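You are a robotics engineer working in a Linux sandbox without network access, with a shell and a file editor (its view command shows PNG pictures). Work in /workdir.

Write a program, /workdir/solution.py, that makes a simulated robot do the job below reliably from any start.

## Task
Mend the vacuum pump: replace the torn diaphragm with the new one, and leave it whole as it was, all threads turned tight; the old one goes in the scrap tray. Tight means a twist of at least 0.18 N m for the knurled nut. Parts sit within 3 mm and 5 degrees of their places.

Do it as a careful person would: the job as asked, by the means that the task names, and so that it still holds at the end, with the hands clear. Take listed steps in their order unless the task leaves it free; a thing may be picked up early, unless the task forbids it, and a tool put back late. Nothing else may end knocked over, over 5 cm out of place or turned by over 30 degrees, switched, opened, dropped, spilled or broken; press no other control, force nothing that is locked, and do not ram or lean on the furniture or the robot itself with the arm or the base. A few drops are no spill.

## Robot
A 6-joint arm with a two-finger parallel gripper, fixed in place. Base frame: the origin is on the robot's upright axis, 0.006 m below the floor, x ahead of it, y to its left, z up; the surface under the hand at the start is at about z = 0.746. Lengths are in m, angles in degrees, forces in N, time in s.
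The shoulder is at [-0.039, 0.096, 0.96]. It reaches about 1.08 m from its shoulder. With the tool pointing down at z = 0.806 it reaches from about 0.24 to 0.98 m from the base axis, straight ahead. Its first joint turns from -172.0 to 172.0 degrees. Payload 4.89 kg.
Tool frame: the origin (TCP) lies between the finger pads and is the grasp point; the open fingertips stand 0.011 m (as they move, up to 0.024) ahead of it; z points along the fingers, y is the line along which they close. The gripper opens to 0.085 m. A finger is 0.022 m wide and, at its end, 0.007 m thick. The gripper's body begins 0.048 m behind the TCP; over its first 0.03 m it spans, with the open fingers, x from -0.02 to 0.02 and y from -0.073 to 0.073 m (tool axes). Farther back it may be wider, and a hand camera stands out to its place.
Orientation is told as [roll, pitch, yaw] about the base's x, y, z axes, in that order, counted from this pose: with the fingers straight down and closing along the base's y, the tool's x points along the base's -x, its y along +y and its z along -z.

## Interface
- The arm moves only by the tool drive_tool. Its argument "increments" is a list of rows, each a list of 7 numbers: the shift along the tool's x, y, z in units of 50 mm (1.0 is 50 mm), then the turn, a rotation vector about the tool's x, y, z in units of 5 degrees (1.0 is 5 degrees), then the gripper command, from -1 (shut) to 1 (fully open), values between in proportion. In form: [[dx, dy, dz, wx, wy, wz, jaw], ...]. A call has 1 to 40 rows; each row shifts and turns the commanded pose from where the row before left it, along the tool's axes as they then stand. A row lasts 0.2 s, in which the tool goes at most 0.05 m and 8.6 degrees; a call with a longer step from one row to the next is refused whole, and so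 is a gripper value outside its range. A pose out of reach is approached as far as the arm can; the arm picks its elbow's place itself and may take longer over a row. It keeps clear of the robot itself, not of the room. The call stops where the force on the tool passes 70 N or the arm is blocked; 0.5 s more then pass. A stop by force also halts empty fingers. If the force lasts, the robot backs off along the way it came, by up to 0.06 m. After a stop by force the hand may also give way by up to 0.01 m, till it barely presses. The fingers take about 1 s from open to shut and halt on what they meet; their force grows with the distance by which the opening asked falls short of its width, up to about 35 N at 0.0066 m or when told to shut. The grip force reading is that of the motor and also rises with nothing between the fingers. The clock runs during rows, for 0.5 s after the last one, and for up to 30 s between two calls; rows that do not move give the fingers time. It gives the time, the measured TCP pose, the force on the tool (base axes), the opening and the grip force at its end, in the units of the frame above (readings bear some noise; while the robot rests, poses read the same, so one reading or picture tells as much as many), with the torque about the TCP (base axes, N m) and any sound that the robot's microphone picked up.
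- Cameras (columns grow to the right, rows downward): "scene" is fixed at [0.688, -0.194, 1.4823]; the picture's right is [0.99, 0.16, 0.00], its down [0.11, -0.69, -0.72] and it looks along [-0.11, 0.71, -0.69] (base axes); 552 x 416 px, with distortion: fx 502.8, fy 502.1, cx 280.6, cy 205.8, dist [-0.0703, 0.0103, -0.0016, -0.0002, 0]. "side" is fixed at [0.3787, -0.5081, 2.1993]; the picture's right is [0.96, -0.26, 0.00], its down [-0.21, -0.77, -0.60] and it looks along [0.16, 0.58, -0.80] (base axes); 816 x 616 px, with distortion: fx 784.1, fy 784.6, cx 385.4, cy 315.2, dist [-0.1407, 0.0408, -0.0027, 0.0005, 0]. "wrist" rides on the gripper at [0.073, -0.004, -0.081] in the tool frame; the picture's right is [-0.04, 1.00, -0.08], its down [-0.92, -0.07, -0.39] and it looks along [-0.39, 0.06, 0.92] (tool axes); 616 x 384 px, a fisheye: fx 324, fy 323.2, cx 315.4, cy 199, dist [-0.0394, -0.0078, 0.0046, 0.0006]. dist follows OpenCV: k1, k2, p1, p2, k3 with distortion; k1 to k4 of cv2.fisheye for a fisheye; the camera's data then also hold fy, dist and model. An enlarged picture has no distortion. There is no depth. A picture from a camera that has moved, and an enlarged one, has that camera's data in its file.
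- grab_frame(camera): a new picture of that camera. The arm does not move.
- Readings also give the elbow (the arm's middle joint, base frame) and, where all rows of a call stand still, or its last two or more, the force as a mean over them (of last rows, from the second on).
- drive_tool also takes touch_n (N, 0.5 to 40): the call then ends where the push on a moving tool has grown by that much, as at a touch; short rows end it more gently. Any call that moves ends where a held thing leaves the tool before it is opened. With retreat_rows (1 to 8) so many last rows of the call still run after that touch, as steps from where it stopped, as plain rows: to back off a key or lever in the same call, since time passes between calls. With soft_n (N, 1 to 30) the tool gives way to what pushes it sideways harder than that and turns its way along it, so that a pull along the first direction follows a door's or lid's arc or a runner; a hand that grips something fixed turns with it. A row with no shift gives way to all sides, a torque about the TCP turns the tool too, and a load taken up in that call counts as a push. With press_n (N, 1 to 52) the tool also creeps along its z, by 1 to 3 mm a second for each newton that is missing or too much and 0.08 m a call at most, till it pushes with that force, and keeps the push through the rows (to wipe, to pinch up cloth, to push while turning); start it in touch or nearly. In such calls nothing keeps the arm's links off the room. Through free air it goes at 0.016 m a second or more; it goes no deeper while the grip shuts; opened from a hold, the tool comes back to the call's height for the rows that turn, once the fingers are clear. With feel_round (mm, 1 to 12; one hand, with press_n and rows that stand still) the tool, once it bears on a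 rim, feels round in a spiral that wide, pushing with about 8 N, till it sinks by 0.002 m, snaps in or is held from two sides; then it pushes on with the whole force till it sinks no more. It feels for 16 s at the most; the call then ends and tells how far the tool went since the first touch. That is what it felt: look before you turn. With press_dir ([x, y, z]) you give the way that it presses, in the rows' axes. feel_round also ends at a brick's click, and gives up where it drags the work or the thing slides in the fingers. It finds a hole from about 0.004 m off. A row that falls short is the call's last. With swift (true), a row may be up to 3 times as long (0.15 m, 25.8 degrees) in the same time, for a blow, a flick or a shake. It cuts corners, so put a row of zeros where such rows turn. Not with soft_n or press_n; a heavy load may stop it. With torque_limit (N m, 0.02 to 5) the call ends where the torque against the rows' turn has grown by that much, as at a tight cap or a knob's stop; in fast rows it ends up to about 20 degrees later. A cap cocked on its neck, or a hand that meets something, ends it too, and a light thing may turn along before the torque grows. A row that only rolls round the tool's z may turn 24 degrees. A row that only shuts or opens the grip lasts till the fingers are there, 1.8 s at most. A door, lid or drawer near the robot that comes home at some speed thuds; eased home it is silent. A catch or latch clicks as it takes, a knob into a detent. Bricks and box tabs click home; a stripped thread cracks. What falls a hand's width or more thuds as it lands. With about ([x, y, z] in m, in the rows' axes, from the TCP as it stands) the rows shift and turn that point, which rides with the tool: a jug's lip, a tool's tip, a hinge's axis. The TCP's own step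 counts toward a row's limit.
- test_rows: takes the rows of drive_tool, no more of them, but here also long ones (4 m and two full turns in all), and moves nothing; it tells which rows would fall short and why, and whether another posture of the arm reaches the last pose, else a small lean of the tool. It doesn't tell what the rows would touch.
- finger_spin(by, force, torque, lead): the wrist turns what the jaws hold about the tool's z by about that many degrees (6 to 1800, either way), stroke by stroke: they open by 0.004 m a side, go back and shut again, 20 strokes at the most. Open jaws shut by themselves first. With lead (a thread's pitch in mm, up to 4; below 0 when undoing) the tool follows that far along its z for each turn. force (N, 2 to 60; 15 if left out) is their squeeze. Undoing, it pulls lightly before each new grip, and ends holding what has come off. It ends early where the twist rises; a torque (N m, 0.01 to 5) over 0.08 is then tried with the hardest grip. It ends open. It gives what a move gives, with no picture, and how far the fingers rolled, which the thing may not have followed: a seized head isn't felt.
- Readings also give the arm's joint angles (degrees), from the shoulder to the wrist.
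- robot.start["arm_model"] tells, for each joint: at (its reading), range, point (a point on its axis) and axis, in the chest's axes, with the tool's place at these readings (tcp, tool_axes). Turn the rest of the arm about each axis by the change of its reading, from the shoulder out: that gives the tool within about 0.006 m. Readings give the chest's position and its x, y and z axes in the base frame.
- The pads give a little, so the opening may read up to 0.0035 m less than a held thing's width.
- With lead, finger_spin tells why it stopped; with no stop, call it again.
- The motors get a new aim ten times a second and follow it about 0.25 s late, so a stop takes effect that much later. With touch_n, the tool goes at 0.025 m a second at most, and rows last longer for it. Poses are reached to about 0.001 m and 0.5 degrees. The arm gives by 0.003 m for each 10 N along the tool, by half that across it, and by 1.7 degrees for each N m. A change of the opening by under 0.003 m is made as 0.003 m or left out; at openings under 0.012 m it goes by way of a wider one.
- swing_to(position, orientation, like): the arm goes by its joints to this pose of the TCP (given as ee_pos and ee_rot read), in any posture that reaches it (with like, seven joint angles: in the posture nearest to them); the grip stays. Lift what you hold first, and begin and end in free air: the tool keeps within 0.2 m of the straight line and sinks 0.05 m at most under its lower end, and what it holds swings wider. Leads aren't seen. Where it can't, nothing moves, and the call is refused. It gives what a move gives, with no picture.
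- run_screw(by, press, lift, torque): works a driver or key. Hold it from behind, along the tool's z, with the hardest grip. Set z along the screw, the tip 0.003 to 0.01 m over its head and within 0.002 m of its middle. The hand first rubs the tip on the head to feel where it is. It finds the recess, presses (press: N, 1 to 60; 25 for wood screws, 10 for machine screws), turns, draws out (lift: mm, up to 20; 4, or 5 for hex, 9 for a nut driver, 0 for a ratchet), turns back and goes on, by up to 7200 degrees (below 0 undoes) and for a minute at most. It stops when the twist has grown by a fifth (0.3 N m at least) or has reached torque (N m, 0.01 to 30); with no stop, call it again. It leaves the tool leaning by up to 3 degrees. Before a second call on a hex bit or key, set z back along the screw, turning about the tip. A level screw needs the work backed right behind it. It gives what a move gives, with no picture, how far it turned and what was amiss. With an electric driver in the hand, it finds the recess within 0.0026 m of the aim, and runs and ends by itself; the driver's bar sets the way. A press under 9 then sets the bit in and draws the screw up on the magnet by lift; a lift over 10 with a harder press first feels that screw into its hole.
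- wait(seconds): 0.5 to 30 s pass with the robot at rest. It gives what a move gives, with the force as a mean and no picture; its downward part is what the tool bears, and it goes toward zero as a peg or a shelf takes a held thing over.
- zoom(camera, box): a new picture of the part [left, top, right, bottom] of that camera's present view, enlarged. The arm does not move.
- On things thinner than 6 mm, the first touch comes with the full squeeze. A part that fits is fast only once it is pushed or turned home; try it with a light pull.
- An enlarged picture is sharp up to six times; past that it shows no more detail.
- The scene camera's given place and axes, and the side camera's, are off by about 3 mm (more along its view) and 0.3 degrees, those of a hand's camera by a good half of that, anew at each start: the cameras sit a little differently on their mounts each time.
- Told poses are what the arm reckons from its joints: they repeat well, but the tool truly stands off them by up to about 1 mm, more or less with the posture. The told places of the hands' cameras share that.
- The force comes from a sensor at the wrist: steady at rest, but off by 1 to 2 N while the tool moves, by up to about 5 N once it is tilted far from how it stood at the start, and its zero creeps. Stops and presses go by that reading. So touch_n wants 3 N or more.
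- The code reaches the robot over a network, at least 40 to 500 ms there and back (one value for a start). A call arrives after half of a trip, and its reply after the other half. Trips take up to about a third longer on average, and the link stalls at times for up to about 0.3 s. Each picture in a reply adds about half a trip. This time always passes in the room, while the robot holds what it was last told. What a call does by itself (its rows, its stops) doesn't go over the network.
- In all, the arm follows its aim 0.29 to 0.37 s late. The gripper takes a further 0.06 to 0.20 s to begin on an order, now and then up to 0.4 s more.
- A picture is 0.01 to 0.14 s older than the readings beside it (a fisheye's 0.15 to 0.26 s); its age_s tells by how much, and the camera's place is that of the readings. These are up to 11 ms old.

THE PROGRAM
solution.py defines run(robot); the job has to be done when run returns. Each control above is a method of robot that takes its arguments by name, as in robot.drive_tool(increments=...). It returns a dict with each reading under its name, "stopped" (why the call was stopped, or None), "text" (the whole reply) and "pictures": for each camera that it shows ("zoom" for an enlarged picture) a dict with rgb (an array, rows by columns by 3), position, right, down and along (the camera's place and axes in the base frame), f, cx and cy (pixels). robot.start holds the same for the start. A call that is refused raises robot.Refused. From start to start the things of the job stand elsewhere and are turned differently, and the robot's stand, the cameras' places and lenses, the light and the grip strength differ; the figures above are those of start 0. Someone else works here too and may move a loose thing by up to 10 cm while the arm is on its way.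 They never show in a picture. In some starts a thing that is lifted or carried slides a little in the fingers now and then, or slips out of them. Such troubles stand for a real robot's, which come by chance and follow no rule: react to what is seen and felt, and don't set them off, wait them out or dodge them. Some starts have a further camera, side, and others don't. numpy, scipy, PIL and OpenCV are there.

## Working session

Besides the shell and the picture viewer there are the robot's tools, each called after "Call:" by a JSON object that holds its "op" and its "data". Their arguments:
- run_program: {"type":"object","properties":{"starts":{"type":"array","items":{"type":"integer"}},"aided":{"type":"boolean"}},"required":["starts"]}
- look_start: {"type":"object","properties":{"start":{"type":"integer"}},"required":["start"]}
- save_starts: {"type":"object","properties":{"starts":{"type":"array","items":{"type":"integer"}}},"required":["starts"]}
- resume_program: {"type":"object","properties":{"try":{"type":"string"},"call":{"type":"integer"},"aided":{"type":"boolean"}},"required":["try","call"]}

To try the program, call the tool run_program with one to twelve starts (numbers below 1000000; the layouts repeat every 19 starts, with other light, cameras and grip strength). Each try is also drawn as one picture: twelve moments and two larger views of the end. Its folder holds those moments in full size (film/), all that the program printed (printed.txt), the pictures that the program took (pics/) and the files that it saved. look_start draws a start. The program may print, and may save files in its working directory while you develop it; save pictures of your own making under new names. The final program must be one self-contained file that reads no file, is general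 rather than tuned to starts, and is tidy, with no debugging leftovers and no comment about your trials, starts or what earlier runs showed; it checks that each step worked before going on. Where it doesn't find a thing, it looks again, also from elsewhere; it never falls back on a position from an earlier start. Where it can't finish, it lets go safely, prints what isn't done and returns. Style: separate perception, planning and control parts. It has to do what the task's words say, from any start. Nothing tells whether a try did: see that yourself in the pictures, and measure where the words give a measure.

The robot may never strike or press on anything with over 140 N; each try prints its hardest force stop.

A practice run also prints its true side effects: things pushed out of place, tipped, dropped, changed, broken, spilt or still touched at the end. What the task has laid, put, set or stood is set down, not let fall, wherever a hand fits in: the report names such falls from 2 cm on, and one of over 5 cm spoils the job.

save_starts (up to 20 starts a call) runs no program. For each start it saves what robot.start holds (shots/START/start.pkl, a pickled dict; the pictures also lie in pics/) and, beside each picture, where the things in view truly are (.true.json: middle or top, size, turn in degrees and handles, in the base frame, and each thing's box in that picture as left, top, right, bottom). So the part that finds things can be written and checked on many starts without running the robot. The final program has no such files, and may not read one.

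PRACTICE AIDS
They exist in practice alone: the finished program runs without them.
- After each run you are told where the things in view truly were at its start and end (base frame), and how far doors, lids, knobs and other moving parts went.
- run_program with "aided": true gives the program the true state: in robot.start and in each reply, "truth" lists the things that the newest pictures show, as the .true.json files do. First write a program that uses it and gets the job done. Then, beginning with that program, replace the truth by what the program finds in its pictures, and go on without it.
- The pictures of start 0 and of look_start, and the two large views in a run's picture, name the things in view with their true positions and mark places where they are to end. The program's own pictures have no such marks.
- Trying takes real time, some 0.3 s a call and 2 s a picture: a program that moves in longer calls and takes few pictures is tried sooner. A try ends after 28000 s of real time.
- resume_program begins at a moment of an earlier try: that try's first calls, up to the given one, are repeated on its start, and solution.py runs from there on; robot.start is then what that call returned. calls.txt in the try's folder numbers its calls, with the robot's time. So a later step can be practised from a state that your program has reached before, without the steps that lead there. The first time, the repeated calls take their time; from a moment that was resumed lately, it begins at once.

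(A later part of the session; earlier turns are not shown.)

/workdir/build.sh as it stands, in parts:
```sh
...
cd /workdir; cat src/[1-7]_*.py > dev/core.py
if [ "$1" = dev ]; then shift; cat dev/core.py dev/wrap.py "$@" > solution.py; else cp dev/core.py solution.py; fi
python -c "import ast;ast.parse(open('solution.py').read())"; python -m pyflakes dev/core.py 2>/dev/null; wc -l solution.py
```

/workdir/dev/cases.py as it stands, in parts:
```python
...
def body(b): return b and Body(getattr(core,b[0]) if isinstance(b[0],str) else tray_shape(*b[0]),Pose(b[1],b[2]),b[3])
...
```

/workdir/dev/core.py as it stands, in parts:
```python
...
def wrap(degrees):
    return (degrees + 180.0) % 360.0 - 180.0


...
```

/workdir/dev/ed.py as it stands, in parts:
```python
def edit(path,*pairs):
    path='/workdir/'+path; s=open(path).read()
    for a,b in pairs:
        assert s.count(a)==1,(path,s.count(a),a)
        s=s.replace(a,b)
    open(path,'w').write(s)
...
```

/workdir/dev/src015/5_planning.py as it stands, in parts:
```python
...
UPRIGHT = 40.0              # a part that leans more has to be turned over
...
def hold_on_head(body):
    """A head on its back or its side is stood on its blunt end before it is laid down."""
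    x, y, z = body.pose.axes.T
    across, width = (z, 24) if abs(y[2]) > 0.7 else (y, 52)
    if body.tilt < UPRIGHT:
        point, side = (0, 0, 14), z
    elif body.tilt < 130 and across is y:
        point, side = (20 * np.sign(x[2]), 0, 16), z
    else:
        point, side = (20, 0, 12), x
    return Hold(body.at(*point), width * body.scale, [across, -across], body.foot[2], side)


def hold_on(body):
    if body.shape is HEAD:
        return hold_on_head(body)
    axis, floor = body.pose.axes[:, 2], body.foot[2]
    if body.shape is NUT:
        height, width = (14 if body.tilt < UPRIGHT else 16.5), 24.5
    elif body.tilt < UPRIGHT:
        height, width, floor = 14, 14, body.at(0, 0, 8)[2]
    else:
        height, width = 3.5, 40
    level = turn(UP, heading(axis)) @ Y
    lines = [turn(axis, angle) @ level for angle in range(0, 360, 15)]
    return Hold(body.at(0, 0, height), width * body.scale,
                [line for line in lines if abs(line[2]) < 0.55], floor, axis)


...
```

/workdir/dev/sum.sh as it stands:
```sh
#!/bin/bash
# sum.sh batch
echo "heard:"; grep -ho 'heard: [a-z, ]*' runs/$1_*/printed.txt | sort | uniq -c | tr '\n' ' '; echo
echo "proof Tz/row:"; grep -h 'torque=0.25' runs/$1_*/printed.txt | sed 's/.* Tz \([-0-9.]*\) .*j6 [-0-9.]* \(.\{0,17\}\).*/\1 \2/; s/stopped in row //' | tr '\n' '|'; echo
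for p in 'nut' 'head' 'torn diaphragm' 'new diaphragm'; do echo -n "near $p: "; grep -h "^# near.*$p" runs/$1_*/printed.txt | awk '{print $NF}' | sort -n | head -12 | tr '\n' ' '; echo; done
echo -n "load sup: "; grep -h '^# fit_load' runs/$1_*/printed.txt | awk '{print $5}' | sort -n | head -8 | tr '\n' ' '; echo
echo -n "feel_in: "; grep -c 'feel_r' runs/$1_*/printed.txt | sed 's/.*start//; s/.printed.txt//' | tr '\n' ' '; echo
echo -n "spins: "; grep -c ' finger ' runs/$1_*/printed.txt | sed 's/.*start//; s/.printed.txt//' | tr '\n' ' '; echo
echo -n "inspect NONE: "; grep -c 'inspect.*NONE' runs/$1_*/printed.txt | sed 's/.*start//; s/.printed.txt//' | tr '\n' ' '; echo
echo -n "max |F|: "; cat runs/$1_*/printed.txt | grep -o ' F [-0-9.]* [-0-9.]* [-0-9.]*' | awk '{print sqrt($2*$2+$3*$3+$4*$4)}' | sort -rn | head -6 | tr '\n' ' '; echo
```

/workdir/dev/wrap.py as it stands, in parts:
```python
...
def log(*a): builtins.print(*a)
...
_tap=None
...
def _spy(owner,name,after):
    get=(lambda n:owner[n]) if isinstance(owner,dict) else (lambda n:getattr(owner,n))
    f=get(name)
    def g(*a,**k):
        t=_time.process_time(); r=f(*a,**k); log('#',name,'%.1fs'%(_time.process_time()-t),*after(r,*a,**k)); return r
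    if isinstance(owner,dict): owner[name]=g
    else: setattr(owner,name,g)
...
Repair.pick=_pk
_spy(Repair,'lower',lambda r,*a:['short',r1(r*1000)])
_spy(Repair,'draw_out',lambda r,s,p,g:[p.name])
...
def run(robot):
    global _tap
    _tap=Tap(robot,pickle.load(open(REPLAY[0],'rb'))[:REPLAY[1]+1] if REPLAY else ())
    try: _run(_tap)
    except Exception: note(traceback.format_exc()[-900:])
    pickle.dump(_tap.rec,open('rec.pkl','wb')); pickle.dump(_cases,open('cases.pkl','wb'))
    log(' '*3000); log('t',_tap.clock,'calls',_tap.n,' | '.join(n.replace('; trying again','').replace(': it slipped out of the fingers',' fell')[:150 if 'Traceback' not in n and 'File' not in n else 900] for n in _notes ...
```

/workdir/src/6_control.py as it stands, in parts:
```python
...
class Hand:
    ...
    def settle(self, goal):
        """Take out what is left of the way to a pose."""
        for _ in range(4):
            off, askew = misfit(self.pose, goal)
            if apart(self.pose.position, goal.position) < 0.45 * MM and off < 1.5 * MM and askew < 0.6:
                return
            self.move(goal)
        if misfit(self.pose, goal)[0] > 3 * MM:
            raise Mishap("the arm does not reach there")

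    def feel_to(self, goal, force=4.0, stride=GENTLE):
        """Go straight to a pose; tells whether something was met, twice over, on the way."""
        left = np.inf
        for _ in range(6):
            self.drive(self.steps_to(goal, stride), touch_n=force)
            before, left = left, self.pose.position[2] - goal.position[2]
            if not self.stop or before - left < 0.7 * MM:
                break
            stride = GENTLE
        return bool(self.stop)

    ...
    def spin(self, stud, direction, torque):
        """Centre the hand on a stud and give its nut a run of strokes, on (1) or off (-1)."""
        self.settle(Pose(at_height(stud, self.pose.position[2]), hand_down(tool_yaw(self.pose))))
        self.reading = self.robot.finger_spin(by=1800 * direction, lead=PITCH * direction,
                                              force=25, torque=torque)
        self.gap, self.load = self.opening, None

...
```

```bash
cd /workdir && python - <<'E'
import sys; sys.path.insert(0,'dev')
from ed import *
edit('src/5_planning.py',('point, side = (0, 0, 14), z','point, side = (0, 0, 10), z'),('(14 if body.tilt < UPRIGHT else 16.5)','(11 if body.tilt < UPRIGHT else 16.5)'))
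edit('src/6_control.py',('''        for _ in range(6):
            self.spin(stud, 1''','''        for _ in range(4):
            self.spin(stud, 1'''))
edit('dev/wrap.py',("_spy(Repair,'lower'","_spy(Hand,'stands_twist',lambda r,s:[r,[o['torque'][2] for n,k,o in _tap.rec[-4:]]])\n_spy(Repair,'lower'"),("log(' '*3000); ","log('\\n'*40); "))
edit('dev/sum.sh',('''echo "proof Tz/row:"; grep -h 'torque=0.25' runs/$1_*/printed.txt | sed 's/.* Tz \\([-0-9.]*\\) .*j6 [-0-9.]* \\(.\\{0,17\\}\\).*/\\1 \\2/; s/stopped in row //' | tr '\\n' '|'; echo''','''echo "proof:"; grep -h '^# stands' runs/$1_*/printed.txt | awk '{print $4,$7}' | tr '\\n' ' '; echo'''))
edit('dev/wrap.py',("log('\\n'*40); ","log(' '*3000); "))
E
./build.sh dev; awk 'length>110{print FILENAME": "FNR": "length}' src/*.py
```

```text
1859 solution.py
```

Call:
{"op": "run_program", "data": {"starts": [112,113,114,115,116,117,118,119,120,121,122,123], "aided": false}}

```text
start 112: the program ran to its end; ended at 1499 s after 358 calls; force stops 0; side effects: none; picture: runs/021_start112/film.png
truly, at the start (base frame, m): new diaphragm middle [0.43, 0.653, 0.755], turned 156.0 degrees; pump head middle [0.48, 0.467, 0.816], turned -11.0 degrees; knurled nut middle [0.438, 0.476, 0.84], turned 128.0 degrees; knurled nut middle [0.509, 0.47, 0.84], turned -11.0 degrees; scrap tray top [0.662, 0.451, 0.749], turned 6.0 degrees
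truly, at the end (base frame, m): new diaphragm middle [0.472, 0.469, 0.806], turned 133.0 degrees; pump head middle [0.481, 0.467, 0.816], turned -12.0 degrees; knurled nut middle [0.438, 0.476, 0.84], turned -98.0 degrees; knurled nut middle [0.508, 0.47, 0.84], turned -70.0 degrees; torn diaphragm middle [0.664, 0.449, 0.759], turned -11.0 degrees; scrap tray top [0.662, 0.451, 0.749], turned 6.0 degrees; scrap tray middle [0.662, 0.451, 0.758], turned 6.0 degrees; brown banana plug middle [0.784, 0.435, 0.751], turned 169.0 degrees; yellow banana plug middle [0.732, 0.366, 0.751], turned -178.0 degrees; white banana plug middle [0.836, 0.464, 0.751], turned -178.0 degrees; blue banana plug middle [0.809, 0.349, 0.751], turned 125.0 degrees; red banana plug middle [0.753, 0.273, 0.751], turned -169.0 degrees; pump leaflet middle [0.481, 0.792, 0.877], turned -11.0 degrees
                                                                                                                                                                                                                                                                                                                                                                                                                                                                                                                                                                                                                                                                                                                                                                                                                                                                                                                                                                                                                                                                                                                                                                                                                                                                                                                                                                                                                                                                                                                                                                       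                                                                                                                                                                                                                                                                                                                                                                                                                                                                                                                                                                                                                                                                                                                                                                                                                                                                                                                                                                                     
t 1498.8 calls 358 The pump is mended.

start 113: the program ran to its end; ended at 1327 s after 330 calls; force stops 0; side effects: none; picture: runs/021_start113/film.png
truly, at the start (base frame, m): new diaphragm middle [0.376, -0.338, 0.755], turned 113.0 degrees; pump head middle [0.623, -0.196, 0.814], turned -99.0 degrees; knurled nut middle [0.629, -0.154, 0.837], turned 28.0 degrees; knurled nut middle [0.626, -0.223, 0.838], turned 78.0 degrees; scrap tray top [0.64, -0.369, 0.75], turned -104.0 degrees; red banana plug middle [0.433, -0.502, 0.751], turned 87.0 degrees; yellow banana plug middle [0.532, -0.49, 0.751], turned 81.0 degrees
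truly, at the end (base frame, m): new diaphragm middle [0.623, -0.188, 0.805], turned 83.0 degrees; pump head middle [0.623, -0.195, 0.814], turned -99.0 degrees; knurled nut middle [0.629, -0.154, 0.837], turned 143.0 degrees; knurled nut middle [0.626, -0.223, 0.837], turned -155.0 degrees; torn diaphragm middle [0.64, -0.37, 0.76], turned -99.0 degrees; scrap tray top [0.64, -0.369, 0.75], turned -104.0 degrees; scrap tray middle [0.64, -0.369, 0.759], turned -104.0 degrees; brown banana plug middle [0.62, -0.487, 0.751], turned 70.0 degrees; white banana plug middle [0.665, -0.519, 0.751], turned 57.0 degrees; blue banana plug middle [0.565, -0.511, 0.751], turned 81.0 degrees; yellow banana plug middle [0.532, -0.49, 0.751], turned 81.0 degrees; pump leaflet middle [0.927, -0.173, 0.87], turned -109.0 degrees; red banana plug middle [0.433, -0.502, 0.751], turned 87.0 degrees
                                                                                                                                                                                                                                                                                                                                                                                                                                                                                                                                                                                                                                                                                                                                                                                                                                                                                                                                                                                                                                                                                                                                                                                                                                                                                                                                                                                                                                                                                                                                                                 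                                                                                                                                                                                                                                                                                                                                                                                                                                                                                                                                                                                                                                                                                                                                                                                                                                                                                                                                                                                           
t 1327.0 calls 330 The pump is mended.

start 114: the program ran to its end; ended at 1708 s after 435 calls; force stops 0; side effects: none; picture: runs/021_start114/film.png
truly, at the start (base frame, m): new diaphragm middle [0.702, 0.244, 0.756], turned 89.0 degrees; pump head middle [0.648, 0.423, 0.812], turned -56.0 degrees; knurled nut middle [0.625, 0.457, 0.835], turned -172.0 degrees; knurled nut middle [0.669, 0.406, 0.834], turned -56.0 degrees; scrap tray top [0.761, 0.364, 0.75], turned 67.0 degrees
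truly, at the end (base frame, m): new diaphragm middle [0.643, 0.429, 0.803], turned 59.0 degrees; pump head middle [0.648, 0.422, 0.812], turned -56.0 degrees; knurled nut middle [0.625, 0.457, 0.834], turned 4.0 degrees; knurled nut middle [0.669, 0.406, 0.834], turned -133.0 degrees; torn diaphragm middle [0.761, 0.362, 0.76], turned -26.0 degrees; scrap tray top [0.761, 0.363, 0.75], turned 67.0 degrees; scrap tray middle [0.761, 0.363, 0.758], turned 67.0 degrees; white banana plug middle [0.88, 0.259, 0.752], turned 100.0 degrees; pump leaflet middle [0.81, 0.663, 0.882], turned -60.0 degrees; brown banana plug middle [0.905, 0.163, 0.752], turned 106.0 degrees; yellow banana plug middle [0.794, 0.129, 0.752], turned 123.0 degrees; blue banana plug middle [0.858, 0.124, 0.752], turned 145.0 degrees
                                                                                                                                                                                                                                                                                                                                                                                                                                                                                                                                                                                                                                                                                                                                                                                                                                                                                                                                                                                                                                                                                                                                                                                                                                                                                                                                                                                                                                                                                                                                                                                                                                               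                                                                                                                                                                                                                                                                                                                                                                                                                                                                                                                                                                                                                                                                                                                                                                                                                                                                                       
t 1708.2 calls 435 motor-side nut fell | The pump is mended.

start 115: the program ran to its end; ended at 2067 s after 599 calls; force stops 0; side effects: none; picture: runs/021_start115/film.png
truly, at the start (base frame, m): new diaphragm middle [0.582, -0.171, 0.748], turned 44.0 degrees; pump head middle [0.616, -0.069, 0.803], turned -89.0 degrees; knurled nut middle [0.615, -0.03, 0.825], turned 19.0 degrees; knurled nut middle [0.623, -0.093, 0.824], turned 25.0 degrees; scrap tray top [0.707, -0.203, 0.743], turned 152.0 degrees; pump leaflet middle [0.914, -0.023, 0.882], turned -90.0 degrees
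truly, at the end (base frame, m): new diaphragm middle [0.615, -0.061, 0.794], turned 14.0 degrees; pump head middle [0.616, -0.069, 0.803], turned -89.0 degrees; knurled nut middle [0.615, -0.03, 0.824], turned -81.0 degrees; knurled nut middle [0.623, -0.093, 0.824], turned -80.0 degrees; torn diaphragm middle [0.706, -0.204, 0.752], turned -59.0 degrees; scrap tray top [0.707, -0.203, 0.743], turned 152.0 degrees; scrap tray middle [0.707, -0.203, 0.752], turned 152.0 degrees; pump leaflet middle [0.914, -0.023, 0.882], turned -90.0 degrees; brown banana plug middle [0.659, -0.323, 0.745], turned 60.0 degrees; yellow banana plug middle [0.584, -0.34, 0.745], turned 81.0 degrees; white banana plug middle [0.688, -0.453, 0.745], turned 105.0 degrees; blue banana plug middle [0.613, -0.423, 0.745], turned 98.0 degrees
                                                                                                                                                                                                                                                                                                                                                                                                                                                                                                                                                                                                                                                                                                                                                                                                                                                                                                                                                                                                                                                                                                                                                                                                                                                                                                                                                                                                                                                                                                                                                                                                                                 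                                                                                                                                                                                                                                                                                                                                                                                                                                                                                                                                                                                                                                                                                                                                                                                                                                     
t 2066.9 calls 599 pump head: it does not go into its place | pump head: it does not go into its place | The pump is mended.

start 116: the program ran to its end; ended at 1364 s after 363 calls; force stops 0; side effects: none; picture: runs/021_start116/film.png
truly, at the start (base frame, m): new diaphragm middle [0.408, -0.15, 0.756], turned -149.0 degrees; pump head middle [0.547, -0.228, 0.815], turned -89.0 degrees; knurled nut middle [0.546, -0.186, 0.838], turned -89.0 degrees; knurled nut middle [0.555, -0.254, 0.838], turned -89.0 degrees; scrap tray top [0.533, -0.415, 0.75], turned -81.0 degrees; pump leaflet middle [0.835, -0.22, 0.877], turned -92.0 degrees; scrap tray middle [0.533, -0.415, 0.759], turned -81.0 degrees
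truly, at the end (base frame, m): new diaphragm middle [0.546, -0.22, 0.805], turned -180.0 degrees; pump head middle [0.547, -0.228, 0.815], turned -90.0 degrees; knurled nut middle [0.546, -0.186, 0.838], turned 175.0 degrees; knurled nut middle [0.555, -0.254, 0.838], turned -180.0 degrees; torn diaphragm middle [0.532, -0.416, 0.76], turned -60.0 degrees; scrap tray top [0.533, -0.415, 0.75], turned -81.0 degrees; scrap tray middle [0.533, -0.415, 0.759], turned -81.0 degrees; brown banana plug middle [0.619, -0.486, 0.752], turned 103.0 degrees; yellow banana plug middle [0.502, -0.531, 0.752], turned 91.0 degrees; red banana plug middle [0.448, -0.485, 0.752], turned 40.0 degrees; blue banana plug middle [0.552, -0.579, 0.752], turned 115.0 degrees; white banana plug middle [0.611, -0.61, 0.752], turned 42.0 degrees; pump leaflet middle [0.835, -0.22, 0.877], turned -92.0 degrees
                                                                                                                                                                                                                                                                                                                                                                                                                                                                                                                                                                                                                                                                                                                                                                                                                                                                                                                                                                                                                                                                                                                                                                                                                                                                                                                                                                                                                                                                                                                                                            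                                                                                                                                                                                                                                                                                                                                                                                                                                                                                                                                                                                                                                                                                                                                                                                                                                                                                                                                                                                                
t 1363.8 calls 363 The pump is mended.

start 117: the program ran to its end; ended at 1440 s after 372 calls; force stops 0; side effects: none; picture: runs/021_start117/film.png
truly, at the start (base frame, m): new diaphragm middle [0.378, -0.387, 0.759], turned 66.0 degrees; pump head middle [0.562, -0.063, 0.819], turned -84.0 degrees; knurled nut middle [0.558, -0.02, 0.842], turned -84.0 degrees; knurled nut middle [0.573, -0.089, 0.844], turned 87.0 degrees; scrap tray top [0.513, -0.246, 0.752], turned 123.0 degrees
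truly, at the end (base frame, m): new diaphragm middle [0.561, -0.055, 0.809], turned 36.0 degrees; pump head middle [0.562, -0.063, 0.819], turned -84.0 degrees; knurled nut middle [0.558, -0.02, 0.842], turned -168.0 degrees; knurled nut middle [0.573, -0.089, 0.842], turned -174.0 degrees; torn diaphragm middle [0.512, -0.246, 0.763], turned -84.0 degrees; scrap tray top [0.513, -0.246, 0.752], turned 123.0 degrees; scrap tray middle [0.513, -0.246, 0.76], turned 123.0 degrees; brown banana plug middle [0.608, -0.331, 0.754], turned 92.0 degrees; yellow banana plug middle [0.55, -0.37, 0.754], turned 96.0 degrees; red banana plug middle [0.498, -0.398, 0.754], turned 118.0 degrees; white banana plug middle [0.674, -0.363, 0.754], turned 49.0 degrees; blue banana plug middle [0.593, -0.419, 0.754], turned 107.0 degrees; pump leaflet middle [0.794, 0.015, 0.892], turned -74.0 degrees
                                                                                                                                                                                                                                                                                                                                                                                                                                                                                                                                                                                                                                                                                                                                                                                                                                                                                                                                                                                                                                                                                                                                                                                                                                                                                                                                                                                                                                                                                                                                                             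                                                                                                                                                                                                                                                                                                                                                                                                                                                                                                                                                                                                                                                                                                                                                                                                                                                                                                                                                                                               
t 1440.3 calls 372 The pump is mended.

start 118: the program ran to its end; ended at 1573 s after 491 calls; force stops 0; side effects: none; picture: runs/021_start118/film.png
truly, at the start (base frame, m): new diaphragm middle [0.663, -0.202, 0.758], turned 30.0 degrees; pump head middle [0.561, -0.395, 0.819], turned -95.0 degrees; knurled nut middle [0.565, -0.35, 0.843], turned -95.0 degrees; knurled nut middle [0.567, -0.423, 0.845], turned 15.0 degrees; scrap tray top [0.435, -0.481, 0.751], turned -153.0 degrees; scrap tray middle [0.435, -0.481, 0.759], turned -153.0 degrees
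truly, at the end (base frame, m): new diaphragm middle [0.561, -0.386, 0.81], turned 73.0 degrees; pump head middle [0.56, -0.395, 0.819], turned -95.0 degrees; knurled nut middle [0.565, -0.35, 0.843], turned -140.0 degrees; knurled nut middle [0.567, -0.423, 0.843], turned 131.0 degrees; torn diaphragm middle [0.435, -0.482, 0.762], turned -95.0 degrees; scrap tray top [0.435, -0.481, 0.751], turned -153.0 degrees; scrap tray middle [0.435, -0.481, 0.759], turned -153.0 degrees; yellow banana plug middle [0.492, -0.693, 0.753], turned 85.0 degrees; brown banana plug middle [0.564, -0.699, 0.753], turned 85.0 degrees; blue banana plug middle [0.527, -0.712, 0.753], turned 85.0 degrees; red banana plug middle [0.4, -0.735, 0.753], turned 38.0 degrees
                                                                                                                                                                                                                                                                                                                                                                                                                                                                                                                                                                                                                                                                                                                                                                                                                                                                                                                                                                                                                                                                                                                                                                                                                                                                                                                                                                                                                                                                                                                                                                                                                                                                                                      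                                                                                                                                                                                                                                                                                                                                                                                                                                                                                                                                                                                                                                                                                                                                                                        
t 1572.9 calls 491 new diaphragm fell | pump head: the fingers met something on their way down | The pump is mended.

start 119: the program ran to its end; ended at 1384 s after 391 calls; force stops 0; side effects: none; picture: runs/021_start119/film.png
truly, at the start (base frame, m): new diaphragm middle [0.736, -0.205, 0.756], turned -31.0 degrees; pump head middle [0.575, -0.229, 0.819], turned -94.0 degrees; knurled nut middle [0.578, -0.184, 0.844], turned 134.0 degrees; knurled nut middle [0.582, -0.257, 0.844], turned 125.0 degrees; scrap tray top [0.646, -0.343, 0.752], turned 169.0 degrees; red banana plug middle [0.438, -0.538, 0.751], turned 83.0 degrees
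truly, at the end (base frame, m): new diaphragm middle [0.575, -0.219, 0.809], turned -76.0 degrees; pump head middle [0.575, -0.228, 0.819], turned -94.0 degrees; knurled nut middle [0.578, -0.184, 0.843], turned -82.0 degrees; knurled nut middle [0.582, -0.257, 0.843], turned -121.0 degrees; torn diaphragm middle [0.646, -0.345, 0.763], turned -48.0 degrees; scrap tray top [0.646, -0.343, 0.752], turned 169.0 degrees; scrap tray middle [0.646, -0.343, 0.761], turned 169.0 degrees; pump leaflet middle [0.893, -0.176, 0.876], turned -91.0 degrees; brown banana plug middle [0.595, -0.512, 0.751], turned 60.0 degrees; white banana plug middle [0.634, -0.574, 0.751], turned 61.0 degrees; yellow banana plug middle [0.513, -0.528, 0.751], turned 86.0 degrees; blue banana plug middle [0.552, -0.558, 0.751], turned 101.0 degrees
                                                                                                                                                                                                                                                                                                                                                                                                                                                                                                                                                                                                                                                                                                                                                                                                                                                                                                                                                                                                                                                                                                                                                                                                                                                                                                                                                                                                                                                                                                                                                                                                                             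                                                                                                                                                                                                                                                                                                                                                                                                                                                                                                                                                                                                                                                                                                                                                                                                                                                                             
t 1383.3 calls 391 motor-side nut: the fingers did not close on it | The pump is mended.

start 120: the program ran to its end; ended at 1427 s after 351 calls; force stops 0; side effects: none; picture: runs/021_start120/film.png
truly, at the start (base frame, m): new diaphragm middle [0.261, 0.363, 0.751], turned 49.0 degrees; pump head middle [0.134, 0.529, 0.808], turned -4.0 degrees; knurled nut middle [0.094, 0.532, 0.83], turned -4.0 degrees; knurled nut middle [0.16, 0.535, 0.831], turned -114.0 degrees; scrap tray top [0.327, 0.52, 0.745], turned 165.0 degrees; scrap tray middle [0.327, 0.52, 0.753], turned 165.0 degrees; yellow banana plug middle [0.436, 0.462, 0.747], turned 176.0 degrees; red banana plug middle [0.457, 0.36, 0.747], turned 156.0 degrees; brown banana plug middle [0.442, 0.534, 0.747], turned 176.0 degrees; white banana plug middle [0.429, 0.597, 0.747], turned -151.0 degrees
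truly, at the end (base frame, m): new diaphragm middle [0.127, 0.529, 0.799], turned 20.0 degrees; pump head middle [0.134, 0.529, 0.808], turned -5.0 degrees; knurled nut middle [0.094, 0.532, 0.83], turned -176.0 degrees; knurled nut middle [0.16, 0.535, 0.83], turned -136.0 degrees; torn diaphragm middle [0.329, 0.52, 0.755], turned 10.0 degrees; scrap tray top [0.327, 0.52, 0.745], turned 165.0 degrees; scrap tray middle [0.327, 0.52, 0.753], turned 165.0 degrees; white banana plug middle [0.429, 0.597, 0.747], turned -151.0 degrees; brown banana plug middle [0.442, 0.534, 0.747], turned 176.0 degrees; yellow banana plug middle [0.436, 0.462, 0.747], turned 176.0 degrees; blue banana plug middle [0.499, 0.451, 0.747], turned -142.0 degrees; red banana plug middle [0.457, 0.36, 0.747], turned 156.0 degrees
                                                                                                                                                                                                                                                                                                                                                                                                                                                                                                                                                                                                                                                                                                                                                                                                                                                                                                                                                                                                                                                                                                                                                                                                                                                                                                                                                                                                                                                                                                                                                                                                                                          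                                                                                                                                                                                                                                                                                                                                                                                                                                                                                                                                                                                                                                                                                                                                                                                                                                                                                                                  
t 1426.8 calls 351 The pump is mended.

start 121: the program ran to its end; ended at 1712 s after 473 calls; force stops 0; side effects: none; picture: runs/021_start121/film.png
truly, at the start (base frame, m): new diaphragm middle [0.8, -0.454, 0.741], turned 134.0 degrees; pump head middle [0.58, -0.185, 0.801], turned -101.0 degrees; knurled nut middle [0.588, -0.143, 0.825], turned -101.0 degrees; knurled nut middle [0.584, -0.213, 0.825], turned -101.0 degrees; scrap tray top [0.58, -0.339, 0.735], turned -113.0 degrees
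truly, at the end (base frame, m): new diaphragm middle [0.581, -0.177, 0.792], turned 134.0 degrees; pump head middle [0.58, -0.186, 0.801], turned -101.0 degrees; knurled nut middle [0.588, -0.143, 0.825], turned -123.0 degrees; knurled nut middle [0.584, -0.213, 0.825], turned -75.0 degrees; torn diaphragm middle [0.579, -0.34, 0.745], turned -101.0 degrees; scrap tray top [0.58, -0.339, 0.735], turned -113.0 degrees; scrap tray middle [0.58, -0.339, 0.743], turned -113.0 degrees; white banana plug middle [0.623, -0.469, 0.737], turned 52.0 degrees; yellow banana plug middle [0.494, -0.454, 0.737], turned 49.0 degrees; brown banana plug middle [0.579, -0.526, 0.737], turned 89.0 degrees; blue banana plug middle [0.514, -0.498, 0.737], turned 79.0 degrees; red banana plug middle [0.44, -0.446, 0.737], turned 64.0 degrees; pump leaflet middle [0.859, -0.145, 0.858], turned -107.0 degrees
                                                                                                                                                                                                                                                                                                                                                                                                                                                                                                                                                                                                                                                                                                                                                                                                                                                                                                                                                                                                                                                                                                                                                                                                                                                                                                                                                                                                                                                                                                                                                          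                                                                                                                                                                                                                                                                                                                                                                                                                                                                                                                                                                                                                                                                                                                                                                                                                                                                                                                          
t 1712.1 calls 473 motor-side nut: the fingers did not close on it | motor-side nut fell | The pump is mended.

start 122: the program ran to its end; ended at 1334 s after 341 calls; force stops 0; side effects: none; picture: runs/021_start122/film.png
truly, at the start (base frame, m): new diaphragm middle [0.589, -0.29, 0.747], turned -155.0 degrees; pump head middle [0.597, -0.072, 0.807], turned -91.0 degrees; knurled nut middle [0.598, -0.028, 0.83], turned -91.0 degrees; knurled nut middle [0.605, -0.099, 0.83], turned -91.0 degrees; scrap tray top [0.702, -0.139, 0.741], turned -116.0 degrees
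truly, at the end (base frame, m): new diaphragm middle [0.597, -0.063, 0.798], turned 177.0 degrees; pump head middle [0.598, -0.072, 0.807], turned -91.0 degrees; knurled nut middle [0.598, -0.028, 0.83], turned -76.0 degrees; knurled nut middle [0.605, -0.099, 0.83], turned -78.0 degrees; torn diaphragm middle [0.702, -0.14, 0.751], turned -91.0 degrees; scrap tray top [0.702, -0.139, 0.741], turned -116.0 degrees; pump leaflet middle [0.891, -0.039, 0.86], turned -92.0 degrees; scrap tray middle [0.702, -0.139, 0.75], turned -116.0 degrees; white banana plug middle [0.69, -0.368, 0.742], turned 101.0 degrees; yellow banana plug middle [0.533, -0.311, 0.742], turned 133.0 degrees; brown banana plug middle [0.652, -0.393, 0.742], turned 126.0 degrees
                                                                                                                                                                                                                                                                                                                                                                                                                                                                                                                                                                                                                                                                                                                                                                                                                                                                                                                                                                                                                                                                                                                                                                                                                                                                                                                                                                                                                                                                                                                                                                                                                                                                                                     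                                                                                                                                                                                                                                                                                                                                                                                                                                                                                                                                                                                                                                                                                                                                                                                                                                                       
t 1334.0 calls 341 The pump is mended.

start 123: the program ran to its end; ended at 1793 s after 420 calls; force stops 0; side effects: none; picture: runs/021_start123/film.png
truly, at the start (base frame, m): new diaphragm middle [0.71, -0.163, 0.744], turned -54.0 degrees; pump head middle [0.713, 0.255, 0.806], turned -52.0 degrees; knurled nut middle [0.686, 0.291, 0.831], turned -52.0 degrees; knurled nut middle [0.737, 0.238, 0.831], turned -52.0 degrees; scrap tray top [0.777, 0.336, 0.736], turned 123.0 degrees
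truly, at the end (base frame, m): new diaphragm middle [0.708, 0.261, 0.796], turned -100.0 degrees; pump head middle [0.713, 0.255, 0.806], turned -52.0 degrees; knurled nut middle [0.686, 0.291, 0.831], turned -148.0 degrees; knurled nut middle [0.737, 0.238, 0.831], turned -157.0 degrees; torn diaphragm middle [0.777, 0.335, 0.747], turned -7.0 degrees; scrap tray top [0.777, 0.336, 0.736], turned 123.0 degrees; pump leaflet middle [0.976, 0.393, 0.86], turned -53.0 degrees; scrap tray middle [0.777, 0.336, 0.745], turned 123.0 degrees
                                                                                                                                                                                                                                                                                                                                                                                                                                                                                                                                                                                                                                                                                                                                                                                                                                                                                                                                                                                                                                                                                                                                                                                                                                                                                                                                                                                                                                                                                                                                                                                                                                                                                                                                                                                                                                                                                                                              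                                                                                                                                                                                                                                                                                                                                                                                                                                                                                                                                                                                       
t 1792.8 calls 420 pump head fell | motor-side nut fell | The pump is mended.
```

```bash
cd /workdir && dev/sum.sh 021 2>&1 | cut -c1-260 | head -120
```

```text
heard:

proof:
True 0.41, True 0.4, True 0.32, True 0.52, True 0.37, True 0.29, True 0.33, True 0.41, True 0.34, True 0.3, True 0.24, True 0.27, True 0.3, True 0.33, True 0.35, True 0.44, True 0.32, True 0.28, True 0.33, True 0.43, True 0.29, True 0.29, True 0.32, True 0.35,
near nut: 0.0 0.0 0.0 0.54 0.63 0.68 0.72 0.74 0.77 0.77 0.77 0.77 
near head: 0.0 0.0 0.0 0.41 0.59 0.62 0.67 0.68 0.69 0.7 0.7 0.71 
near torn diaphragm: 0.0 0.6 0.68 0.74 0.82 0.82 0.85 0.87 0.9 0.9 0.9 0.91 
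near new diaphragm: 0.0 0.0 0.0 0.66 0.68 0.69 0.69 0.7 0.82 0.85 0.86 0.91 
load sup: 0.41 0.8 0.8 0.8 0.81 0.81 0.81 0.83 
feel_in: 112:0 113:1 114:0 115:4 116:0 117:0 118:0 119:0 120:0 121:0 122:0 123:1 
spins: 112:12 113:10 114:14 115:9 116:12 117:13 118:9 119:10 120:12 121:12 122:11 123:15 
inspect NONE: 112:1 113:0 114:0 115:0 116:0 117:0 118:0 119:1 120:1 121:1 122:0 123:0 
max |F|: 11.1915 10.5014 9.70206 9.43875 8.96995 8.58662 
```

```bash
cd /workdir && wc -l src/* && cat src/7_job.py
```

```text
  307 src/1_geometry.py
   48 src/2_shapes.py
  291 src/3_vision.py
  314 src/4_finders.py
  238 src/5_planning.py
  174 src/6_control.py
  390 src/7_job.py
 1762 total
# ======================================================================================
# Job
# ======================================================================================

ATTEMPTS = 18               # looks at one part, each followed by a move of it, within one step


class Repair:
    def __init__(self, robot):
        self.hand = Hand(robot)
        self.eyes = Eyes(robot, self.hand)
        self.bench = None

    def steps(self):
        yield "finding the pump", self.find_pump
        yield "finding the scrap tray and the new diaphragm", self.survey
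        yield "taking the first nut off", lambda: self.take_off(self.bench.nuts[0])
        yield "taking the second nut off", lambda: self.take_off(self.bench.nuts[1])
        yield "taking the pump head off", lambda: self.take_off(self.bench.head)
        yield "putting the torn diaphragm in the scrap tray", self.scrap_torn
        yield "seating the new diaphragm", lambda: self.put_on(self.bench.new)
        yield "putting the pump head back", lambda: self.put_on(self.bench.head)
        yield "screwing the first nut on", lambda: self.fasten(self.bench.nuts[1])
        yield "screwing the second nut on", lambda: self.fasten(self.bench.nuts[0])
        yield "testing that the first nut is tight", lambda: self.prove(self.bench.nuts[1])
        yield "testing that the second nut is tight", lambda: self.prove(self.bench.nuts[0])
        yield "seeing that the torn diaphragm is still in the tray", self.scrap_torn

    @property
    def planner(self):
        return Planner(self.bench)

    def go(self, pose):
        self.hand.travel(pose, self.planner.route_height(self.hand.pose.position, pose.position))

    # ---- finding things

    def find_pump(self):
        start = self.hand.pose.at_height(BENCH_Z + SURVEY_HEIGHT)
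        for swing in (0, 35, -35):
            self.hand.travel(Pose(np.zeros(3), turn(UP, swing)) @ start, start.position[2])
            for camera in (*self.eyes.fixed, "wrist"):
                for guess in pump_candidates(self.eyes.frame(camera))[:3]:
                    guess = confirm_pump(self.eyes.close_up(guess.middle, 0.15, camera), guess)
                    if guess is None:
                        continue
                    try:
                        return self.measure_pump(guess)
                    except Mishap as mishap:
                        print(f"pump: {mishap}; looking again")
        raise Trouble("the pump is nowhere to be seen")

    def measure_pump(self, guess):
        """Look at the pump from above and from three sides, then feel the height of its head."""
        hand, eyes = self.hand, self.eyes
        self.bench = Bench(guess)
        hand.open(WIDEST)
        self.go(self.planner.lookout(guess.position - 0.06 * self.planner.away))
        views = [eyes.close_up(guess.middle, 0.17)]
        guess = confirm_pump(views[0], guess)
        if guess is None:
            raise Mishap("it is not seen from above")
        for side in (90, 0, -90):
            axes = hand_down(self.planner.facing + side)
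            self.go(Pose(guess.at(0, 0, TOP_Z) + 0.09 * UP - 0.02 * axes[:, 0], axes))
            views.append(eyes.close_up(guess.at(0, 0, STUD_Z), 0.072))
        pump, eyes.correction = gauge_pump(views, guess)
        hand.open(0.0)
        touch = pinch(pump.at(0, 0, TOP_Z), 0.0, axes)
        hand.settle(touch.shifted(0.015 * UP))
        if not hand.feel_down(touch.position[2] - 0.012):
            raise Mishap("its head is not felt where it was seen")
        rise = hand.pose.position[2] - touch.position[2]
        hand.rise(0.06)
        eyes.raise_camera(rise)
        self.bench = Bench(pump.shifted(rise * UP))

    def survey(self):
        """Look over the bench until two pictures agree on the tray and on the new diaphragm."""
        bench, planner, views = self.bench, self.planner, list(self.eyes.lenses.values())
        for along, away in ((0, -0.13), (0.25, -0.2), (0.25, 0.1), (-0.2, -0.2), (-0.2, 0.1),
                            (0.45, -0.1), (0, 0.1)):
            self.go(planner.lookout(bench.pump.position + along * planner.along + away * planner.away))
            views.append(self.eyes.frame())
            trays = agreed([trays_in(view, bench.pump.position, 0.65) for view in views], 0.03)
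            discs = agreed([blue_discs_in(view, bench.pump, 0.65) for view in views], 0.02)
            if trays and discs:
                bench.tray, bench.new.body = trays[0], discs[0]
                return
        raise Trouble(f"the {'new diaphragm' if trays else 'scrap tray'} is nowhere to be seen")

    def look_for_room(self):
        bench, planner = self.bench, self.planner
        self.go(planner.lookout(bench.pump.position - 0.14 * planner.away))
        bench.bare_spots, bench.bare_reach = bare_bench(self.eyes.frame(), bench.pump.position)

    def find_tray(self):
        """Hover over the tray until it is seen where it was seen before."""
        bench, planner = self.bench, self.planner
        axes = hand_down(planner.facing)
        for offset in grid(np.zeros(3), 0.08, 0.08):
            self.go(Pose(bench.tray.position + offset + CARRY_HEIGHT * UP - 0.04 * axes[:, 0], axes))
            for _ in range(3):
                trays = trays_in(self.eyes.frame(), bench.tray.position, 0.25)
                if not trays:
                    break
                before, bench.tray = bench.tray, max(trays, key=lambda tray: tray.radius)
                if apart(before.position, bench.tray.position) < 0.012:
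                    return
                self.go(Pose(bench.tray.position + CARRY_HEIGHT * UP - 0.04 * axes[:, 0], axes))
        raise Trouble("the scrap tray is nowhere to be seen")

    def find(self, part):
        for guess in chain([] if part.lost else [part.body], self.search(part)):
            body = self.inspect(part, guess)
            if body is not None:
                part.body, part.lost = body, False
                return
        raise Trouble(f"the {part.name} is nowhere to be seen")

    def inspect(self, part, guess):
        """Look closely, from two places, for a part where it is thought to be."""
        opening, views = max(opening_for(hold_on(guess).width), 0.05), []
        for pose in self.planner.viewpoints(part, guess, opening):
            self.go(pose)
            self.hand.open(opening)
            views.append(self.eyes.close_up(guess.middle, guess.radius + 0.03))
        finder = PartFinder(views, self.bench, part)
        fits = [finder.near(guess)]
        if fits[0].support < CERTAIN or part.lost:
            fits += finder.around(guess.middle, 0.03)
        likely = [fit for fit in fits if fit.support > LIKELY]
        return strongest(likely).body if likely else None

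    def search(self, part):
        """Places where a part seems to lie, seen from above: round where it was, then round the pump."""
        bench, planner = self.bench, self.planner
        last = at_height(part.body.middle, bench.z)
        centres = (last, *grid(last, 0.22, 0.22), *grid(bench.pump.position, 0.15, 0.15))
        for centre, sideways in zip(centres, cycle((planner.along, planner.away))):
            views = []
            for side in (-0.08, 0.08):
                self.go(planner.lookout(centre + side * sideways + 0.04 * planner.away))
                self.hand.open(WIDEST)
                views.append(self.eyes.close_up(centre + 0.03 * UP, 0.17))
            for fit in PartFinder(views, bench, part).around(centre, 0.14)[:2]:
                yield fit.body

    # ---- handling parts

    def pick(self, part, grasp=None):
        """Take hold of a part and lift it free; a nut on its stud is unscrewed."""
        hand, body = self.hand, part.body
        grasp = grasp or self.planner.best_grasp(part, body)
        part.missed.append(grasp)
        self.straddle(grasp)
        if body.shape is NUT and part.over_home:
            hand.unscrew(part.home.position)
            body = body.moved(hand.pose @ grasp.pose.inverse() @ body.pose)
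        hand.grip(body, grasp.width)
        part.missed, part.settled = [], False
        way_out = UP if part.over_home else -grasp.pose.axes[:, 2]
        hand.move(hand.pose.shifted(0.04 * way_out), SLOW)

    def straddle(self, grasp):
        """Bring the open fingers in along their length, to either side of a part."""
        hand = self.hand
        before = grasp.pose.shifted(-(0.07 if grasp.lean else 0.03) * grasp.pose.axes[:, 2])
        hand.open(grasp.opening)
        self.go(before)
        hand.settle(before)
        if hand.feel_to(grasp.pose, 6.0, SLOW) and misfit(hand.pose, grasp.pose)[0] > 2 * MM:
            raise Mishap("the fingers met something on their way down")
        hand.settle(grasp.pose)

    def check_load(self):
        hand = self.hand
        view = self.eyes.close_up(hand.carried.middle, hand.load.radius + 0.012)
        load = fit_load(view, hand.pose, hand.load)
        if load is None:
            raise Mishap("it is not seen squarely in the fingers")
        hand.load = load

    def lower(self, pose, height):
        """Come down by feel from a height over a pose; returns how far short of it the hand stays."""
        above = pose.shifted(height * UP)
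        self.go(above)
        self.hand.settle(above)
        self.hand.feel_down(pose.position[2] - 0.008)
        return self.hand.pose.position[2] - pose.position[2]

    def let_go(self, part):
        hand = self.hand
        part.body, part.settled = hand.carried, True
        hand.open(opening_for(hand.load_width))
        hand.rise(0.04, 3 * SLOW)

    def set_down(self, part, spot):
        """Set the held part on a level top, upright if it is held so; tells whether it got down."""
        load = self.hand.load
        if (POINTING_DOWN @ load.pose.axes)[2, 2] > np.cos(np.radians(UPRIGHT)):
            poses = upright_releases(load, spot, self.bench.pump.yaw)
        else:
            poses = [release_pose(load, hand_down(yaw), spot) for yaw in range(0, 360, 15)]
        return self.release(part, poses)

    def release(self, part, poses):
        """Let go at the best of these poses, if the part gets down to it."""
        pose = self.planner.best_release(part, poses, opening_for(self.hand.load_width))
        if self.lower(pose, 0.03) > 0.012:
            return False
        self.let_go(part)
        return True

    def park(self, part):
        if not any(self.set_down(part, spot) for spot in self.planner.free_spots(part)):
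            raise Trouble(f"the {part.name} does not get down onto the bench")

    def set_aside(self, part):
        self.pick(part)
        self.park(part)

    def offer_up(self, part, spot, lead_in, play):
        """Lower the held part into its fit, which begins lead_in over the spot where it ends."""
        hand, planner = self.hand, self.planner

        def aim():
            poses = upright_releases(hand.load, spot, part.home.yaw)
            return planner.best_release(part, poses, opening_for(hand.load_width))

        for _ in range(2):
            self.go(aim().shifted((lead_in + 0.02) * UP))
            self.check_load()
            pose = aim()
            if self.lower(pose, lead_in + 0.005) > play:
                hand.feel_in()
                hand.feel_down(pose.position[2] - 0.004)
            if -5.5 * MM < hand.pose.position[2] - pose.position[2] <= play:
                return
            hand.rise(lead_in + 0.01, SLOW)
        raise Mishap("it does not go into its place")

    def draw_out(self, part, grasp):
        """Slide a part out from where the fingers have no room beside it."""
        press, shift = self.planner.way_out(part, grasp)
        self.hand.open(0.0)
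        self.go(press.shifted(0.02 * UP))
        if self.hand.feel_down(press.position[2] - 0.02):
            self.hand.drag(shift)
            part.body = part.body.shifted(shift)
        self.hand.rise(0.04, 3 * SLOW)

    def turn_over(self, part):
        """Give a fallen part a quarter turn towards upright, or take it where there is room to."""
        hand, planner, spot = self.hand, self.planner, part.body.foot
        move = planner.turn_in_place(part)
        if move:
            self.pick(part, move[0])
            poses = [release_pose(hand.load, move[1], spot)]
            hand.creep(poses[0].shifted(0.03 * UP), GENTLE)
        else:
            spot, yaw = planner.turning_place(part)
            self.pick(part)
            swings = [yaw - tool_yaw(grasp.pose) for grasp, _ in turning_grasps(hand.carried)]
            poses = [release_pose(hand.load, turn(UP, swing) @ hand.pose.axes, spot)
                     for swing in swings or [0]]
        self.release(part, poses)

    def made_ready(self, part, any_way_up):
        """Whether a part can be taken as it lies; if not, it is moved one step towards that."""
        planner = self.planner
        grasp = planner.best_grasp(part, part.body)
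        if part.over_home:
            return True
        if planner.clearance(grasp.pose, grasp.opening, part) < -MM:
            self.draw_out(part, grasp)
        elif any_way_up or (part.body.tilt < UPRIGHT and not grasp.lean):
            return True
        elif part.body.tilt < UPRIGHT:
            self.set_aside(part)
        else:
            self.turn_over(part)
        return False

    def bring(self, part, done, deliver, any_way_up=False):
        """Look at a part and move it, until it is seen to be where it belongs."""
        for _ in range(ATTEMPTS):
            try:
                if self.hand.load:
                    self.park(part)
                self.find(part)
                if done():
                    return
                if self.made_ready(part, any_way_up):
                    deliver()
            except Mishap as mishap:
                print(f"{part.name}: {mishap}; trying again")
                self.back_off(part, mishap)
        raise Trouble(f"the {part.name} did not get to its place")

    def back_off(self, part, mishap):
        """Note where a part was lost, and take the hand a little way out of the trouble."""
        hand = self.hand
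        if isinstance(mishap, Dropped):
            part.body, part.lost = mishap.body, True
        if not hand.load and hand.gap == 0:
            hand.open(hand.opening + 0.01)
        try:
            hand.rise(0.03, SLOW)
        except Dropped as dropped:
            self.back_off(part, dropped)

    # ---- the steps

    def take_off(self, part):
        self.look_for_room()
        self.bring(part, lambda: part.body.foot[2] < self.bench.z + 0.01,
                   lambda: self.set_aside(part), any_way_up=True)

    def scrap_torn(self):
        bench, torn = self.bench, self.bench.torn

        def in_tray():
            """One that fell in is taken up again and set down, unless the fingers can't get at it."""
            if not torn.settled and len(torn.missed) < 4:
                return False
            self.find_tray()
            return bench.in_tray(torn)

        def deliver():
            self.pick(torn)
            self.find_tray()
            if not self.set_down(torn, bench.tray.at(0, 0, TRAY_FLOOR)):
                raise Mishap("it does not get down into the tray")

        self.bring(torn, in_tray, deliver, any_way_up=True)

    def put_on(self, part):
        def deliver():
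            mouth = self.bench.pump.at(0, 0, STUD_Z if part is self.bench.head else DECK_Z)
            self.pick(part)
            self.offer_up(part, part.home.position, mouth[2] - part.home.position[2], 2 * MM)
            self.let_go(part)

        self.bring(part, lambda: part.at_home, deliver)

    def fasten(self, nut):
        def deliver():
            self.pick(nut)
            self.offer_up(nut, nut.home.at(0, 0, 7), 4 * MM, 2.5 * MM)
            self.hand.screw_on(nut.home.position)
            nut.body = nut.home
            self.hand.rise(0.04, 3 * SLOW)

        self.bring(nut, lambda: nut.at_home, deliver)

    def prove(self, nut):
        def twist():
            self.straddle(self.planner.best_grasp(nut, nut.home))
            nut.tight = self.hand.stands_twist()
            if not nut.tight:
                self.hand.screw_on(nut.home.position)
            self.hand.rise(0.04, 3 * SLOW)

        self.bring(nut, lambda: nut.tight, twist, any_way_up=True)

    def withdraw(self):
        """Set down whatever is still held and take the hand up out of the way."""
        hand = self.hand
        if hand.load:
            hand.feel_down(self.bench.z, stride=SLOW)
        if hand.gap == 0:
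            hand.open(hand.opening + 0.012)
        hand.move(hand.pose.at_height(BENCH_Z + SURVEY_HEIGHT))


def run(robot):
    repair = Repair(robot)
    steps = list(repair.steps())
    try:
        while steps:
            steps[0][1]()
            steps.pop(0)
        print("The pump is mended.")
    except (Trouble, robot.Refused) as trouble:
        print(f"Stopped: {trouble}. Not done: {'; '.join(name for name, _ in steps)}.")
    try:
        repair.withdraw()
    except (Trouble, robot.Refused) as trouble:
        print(f"The hand could not be taken clear: {trouble}.")
```

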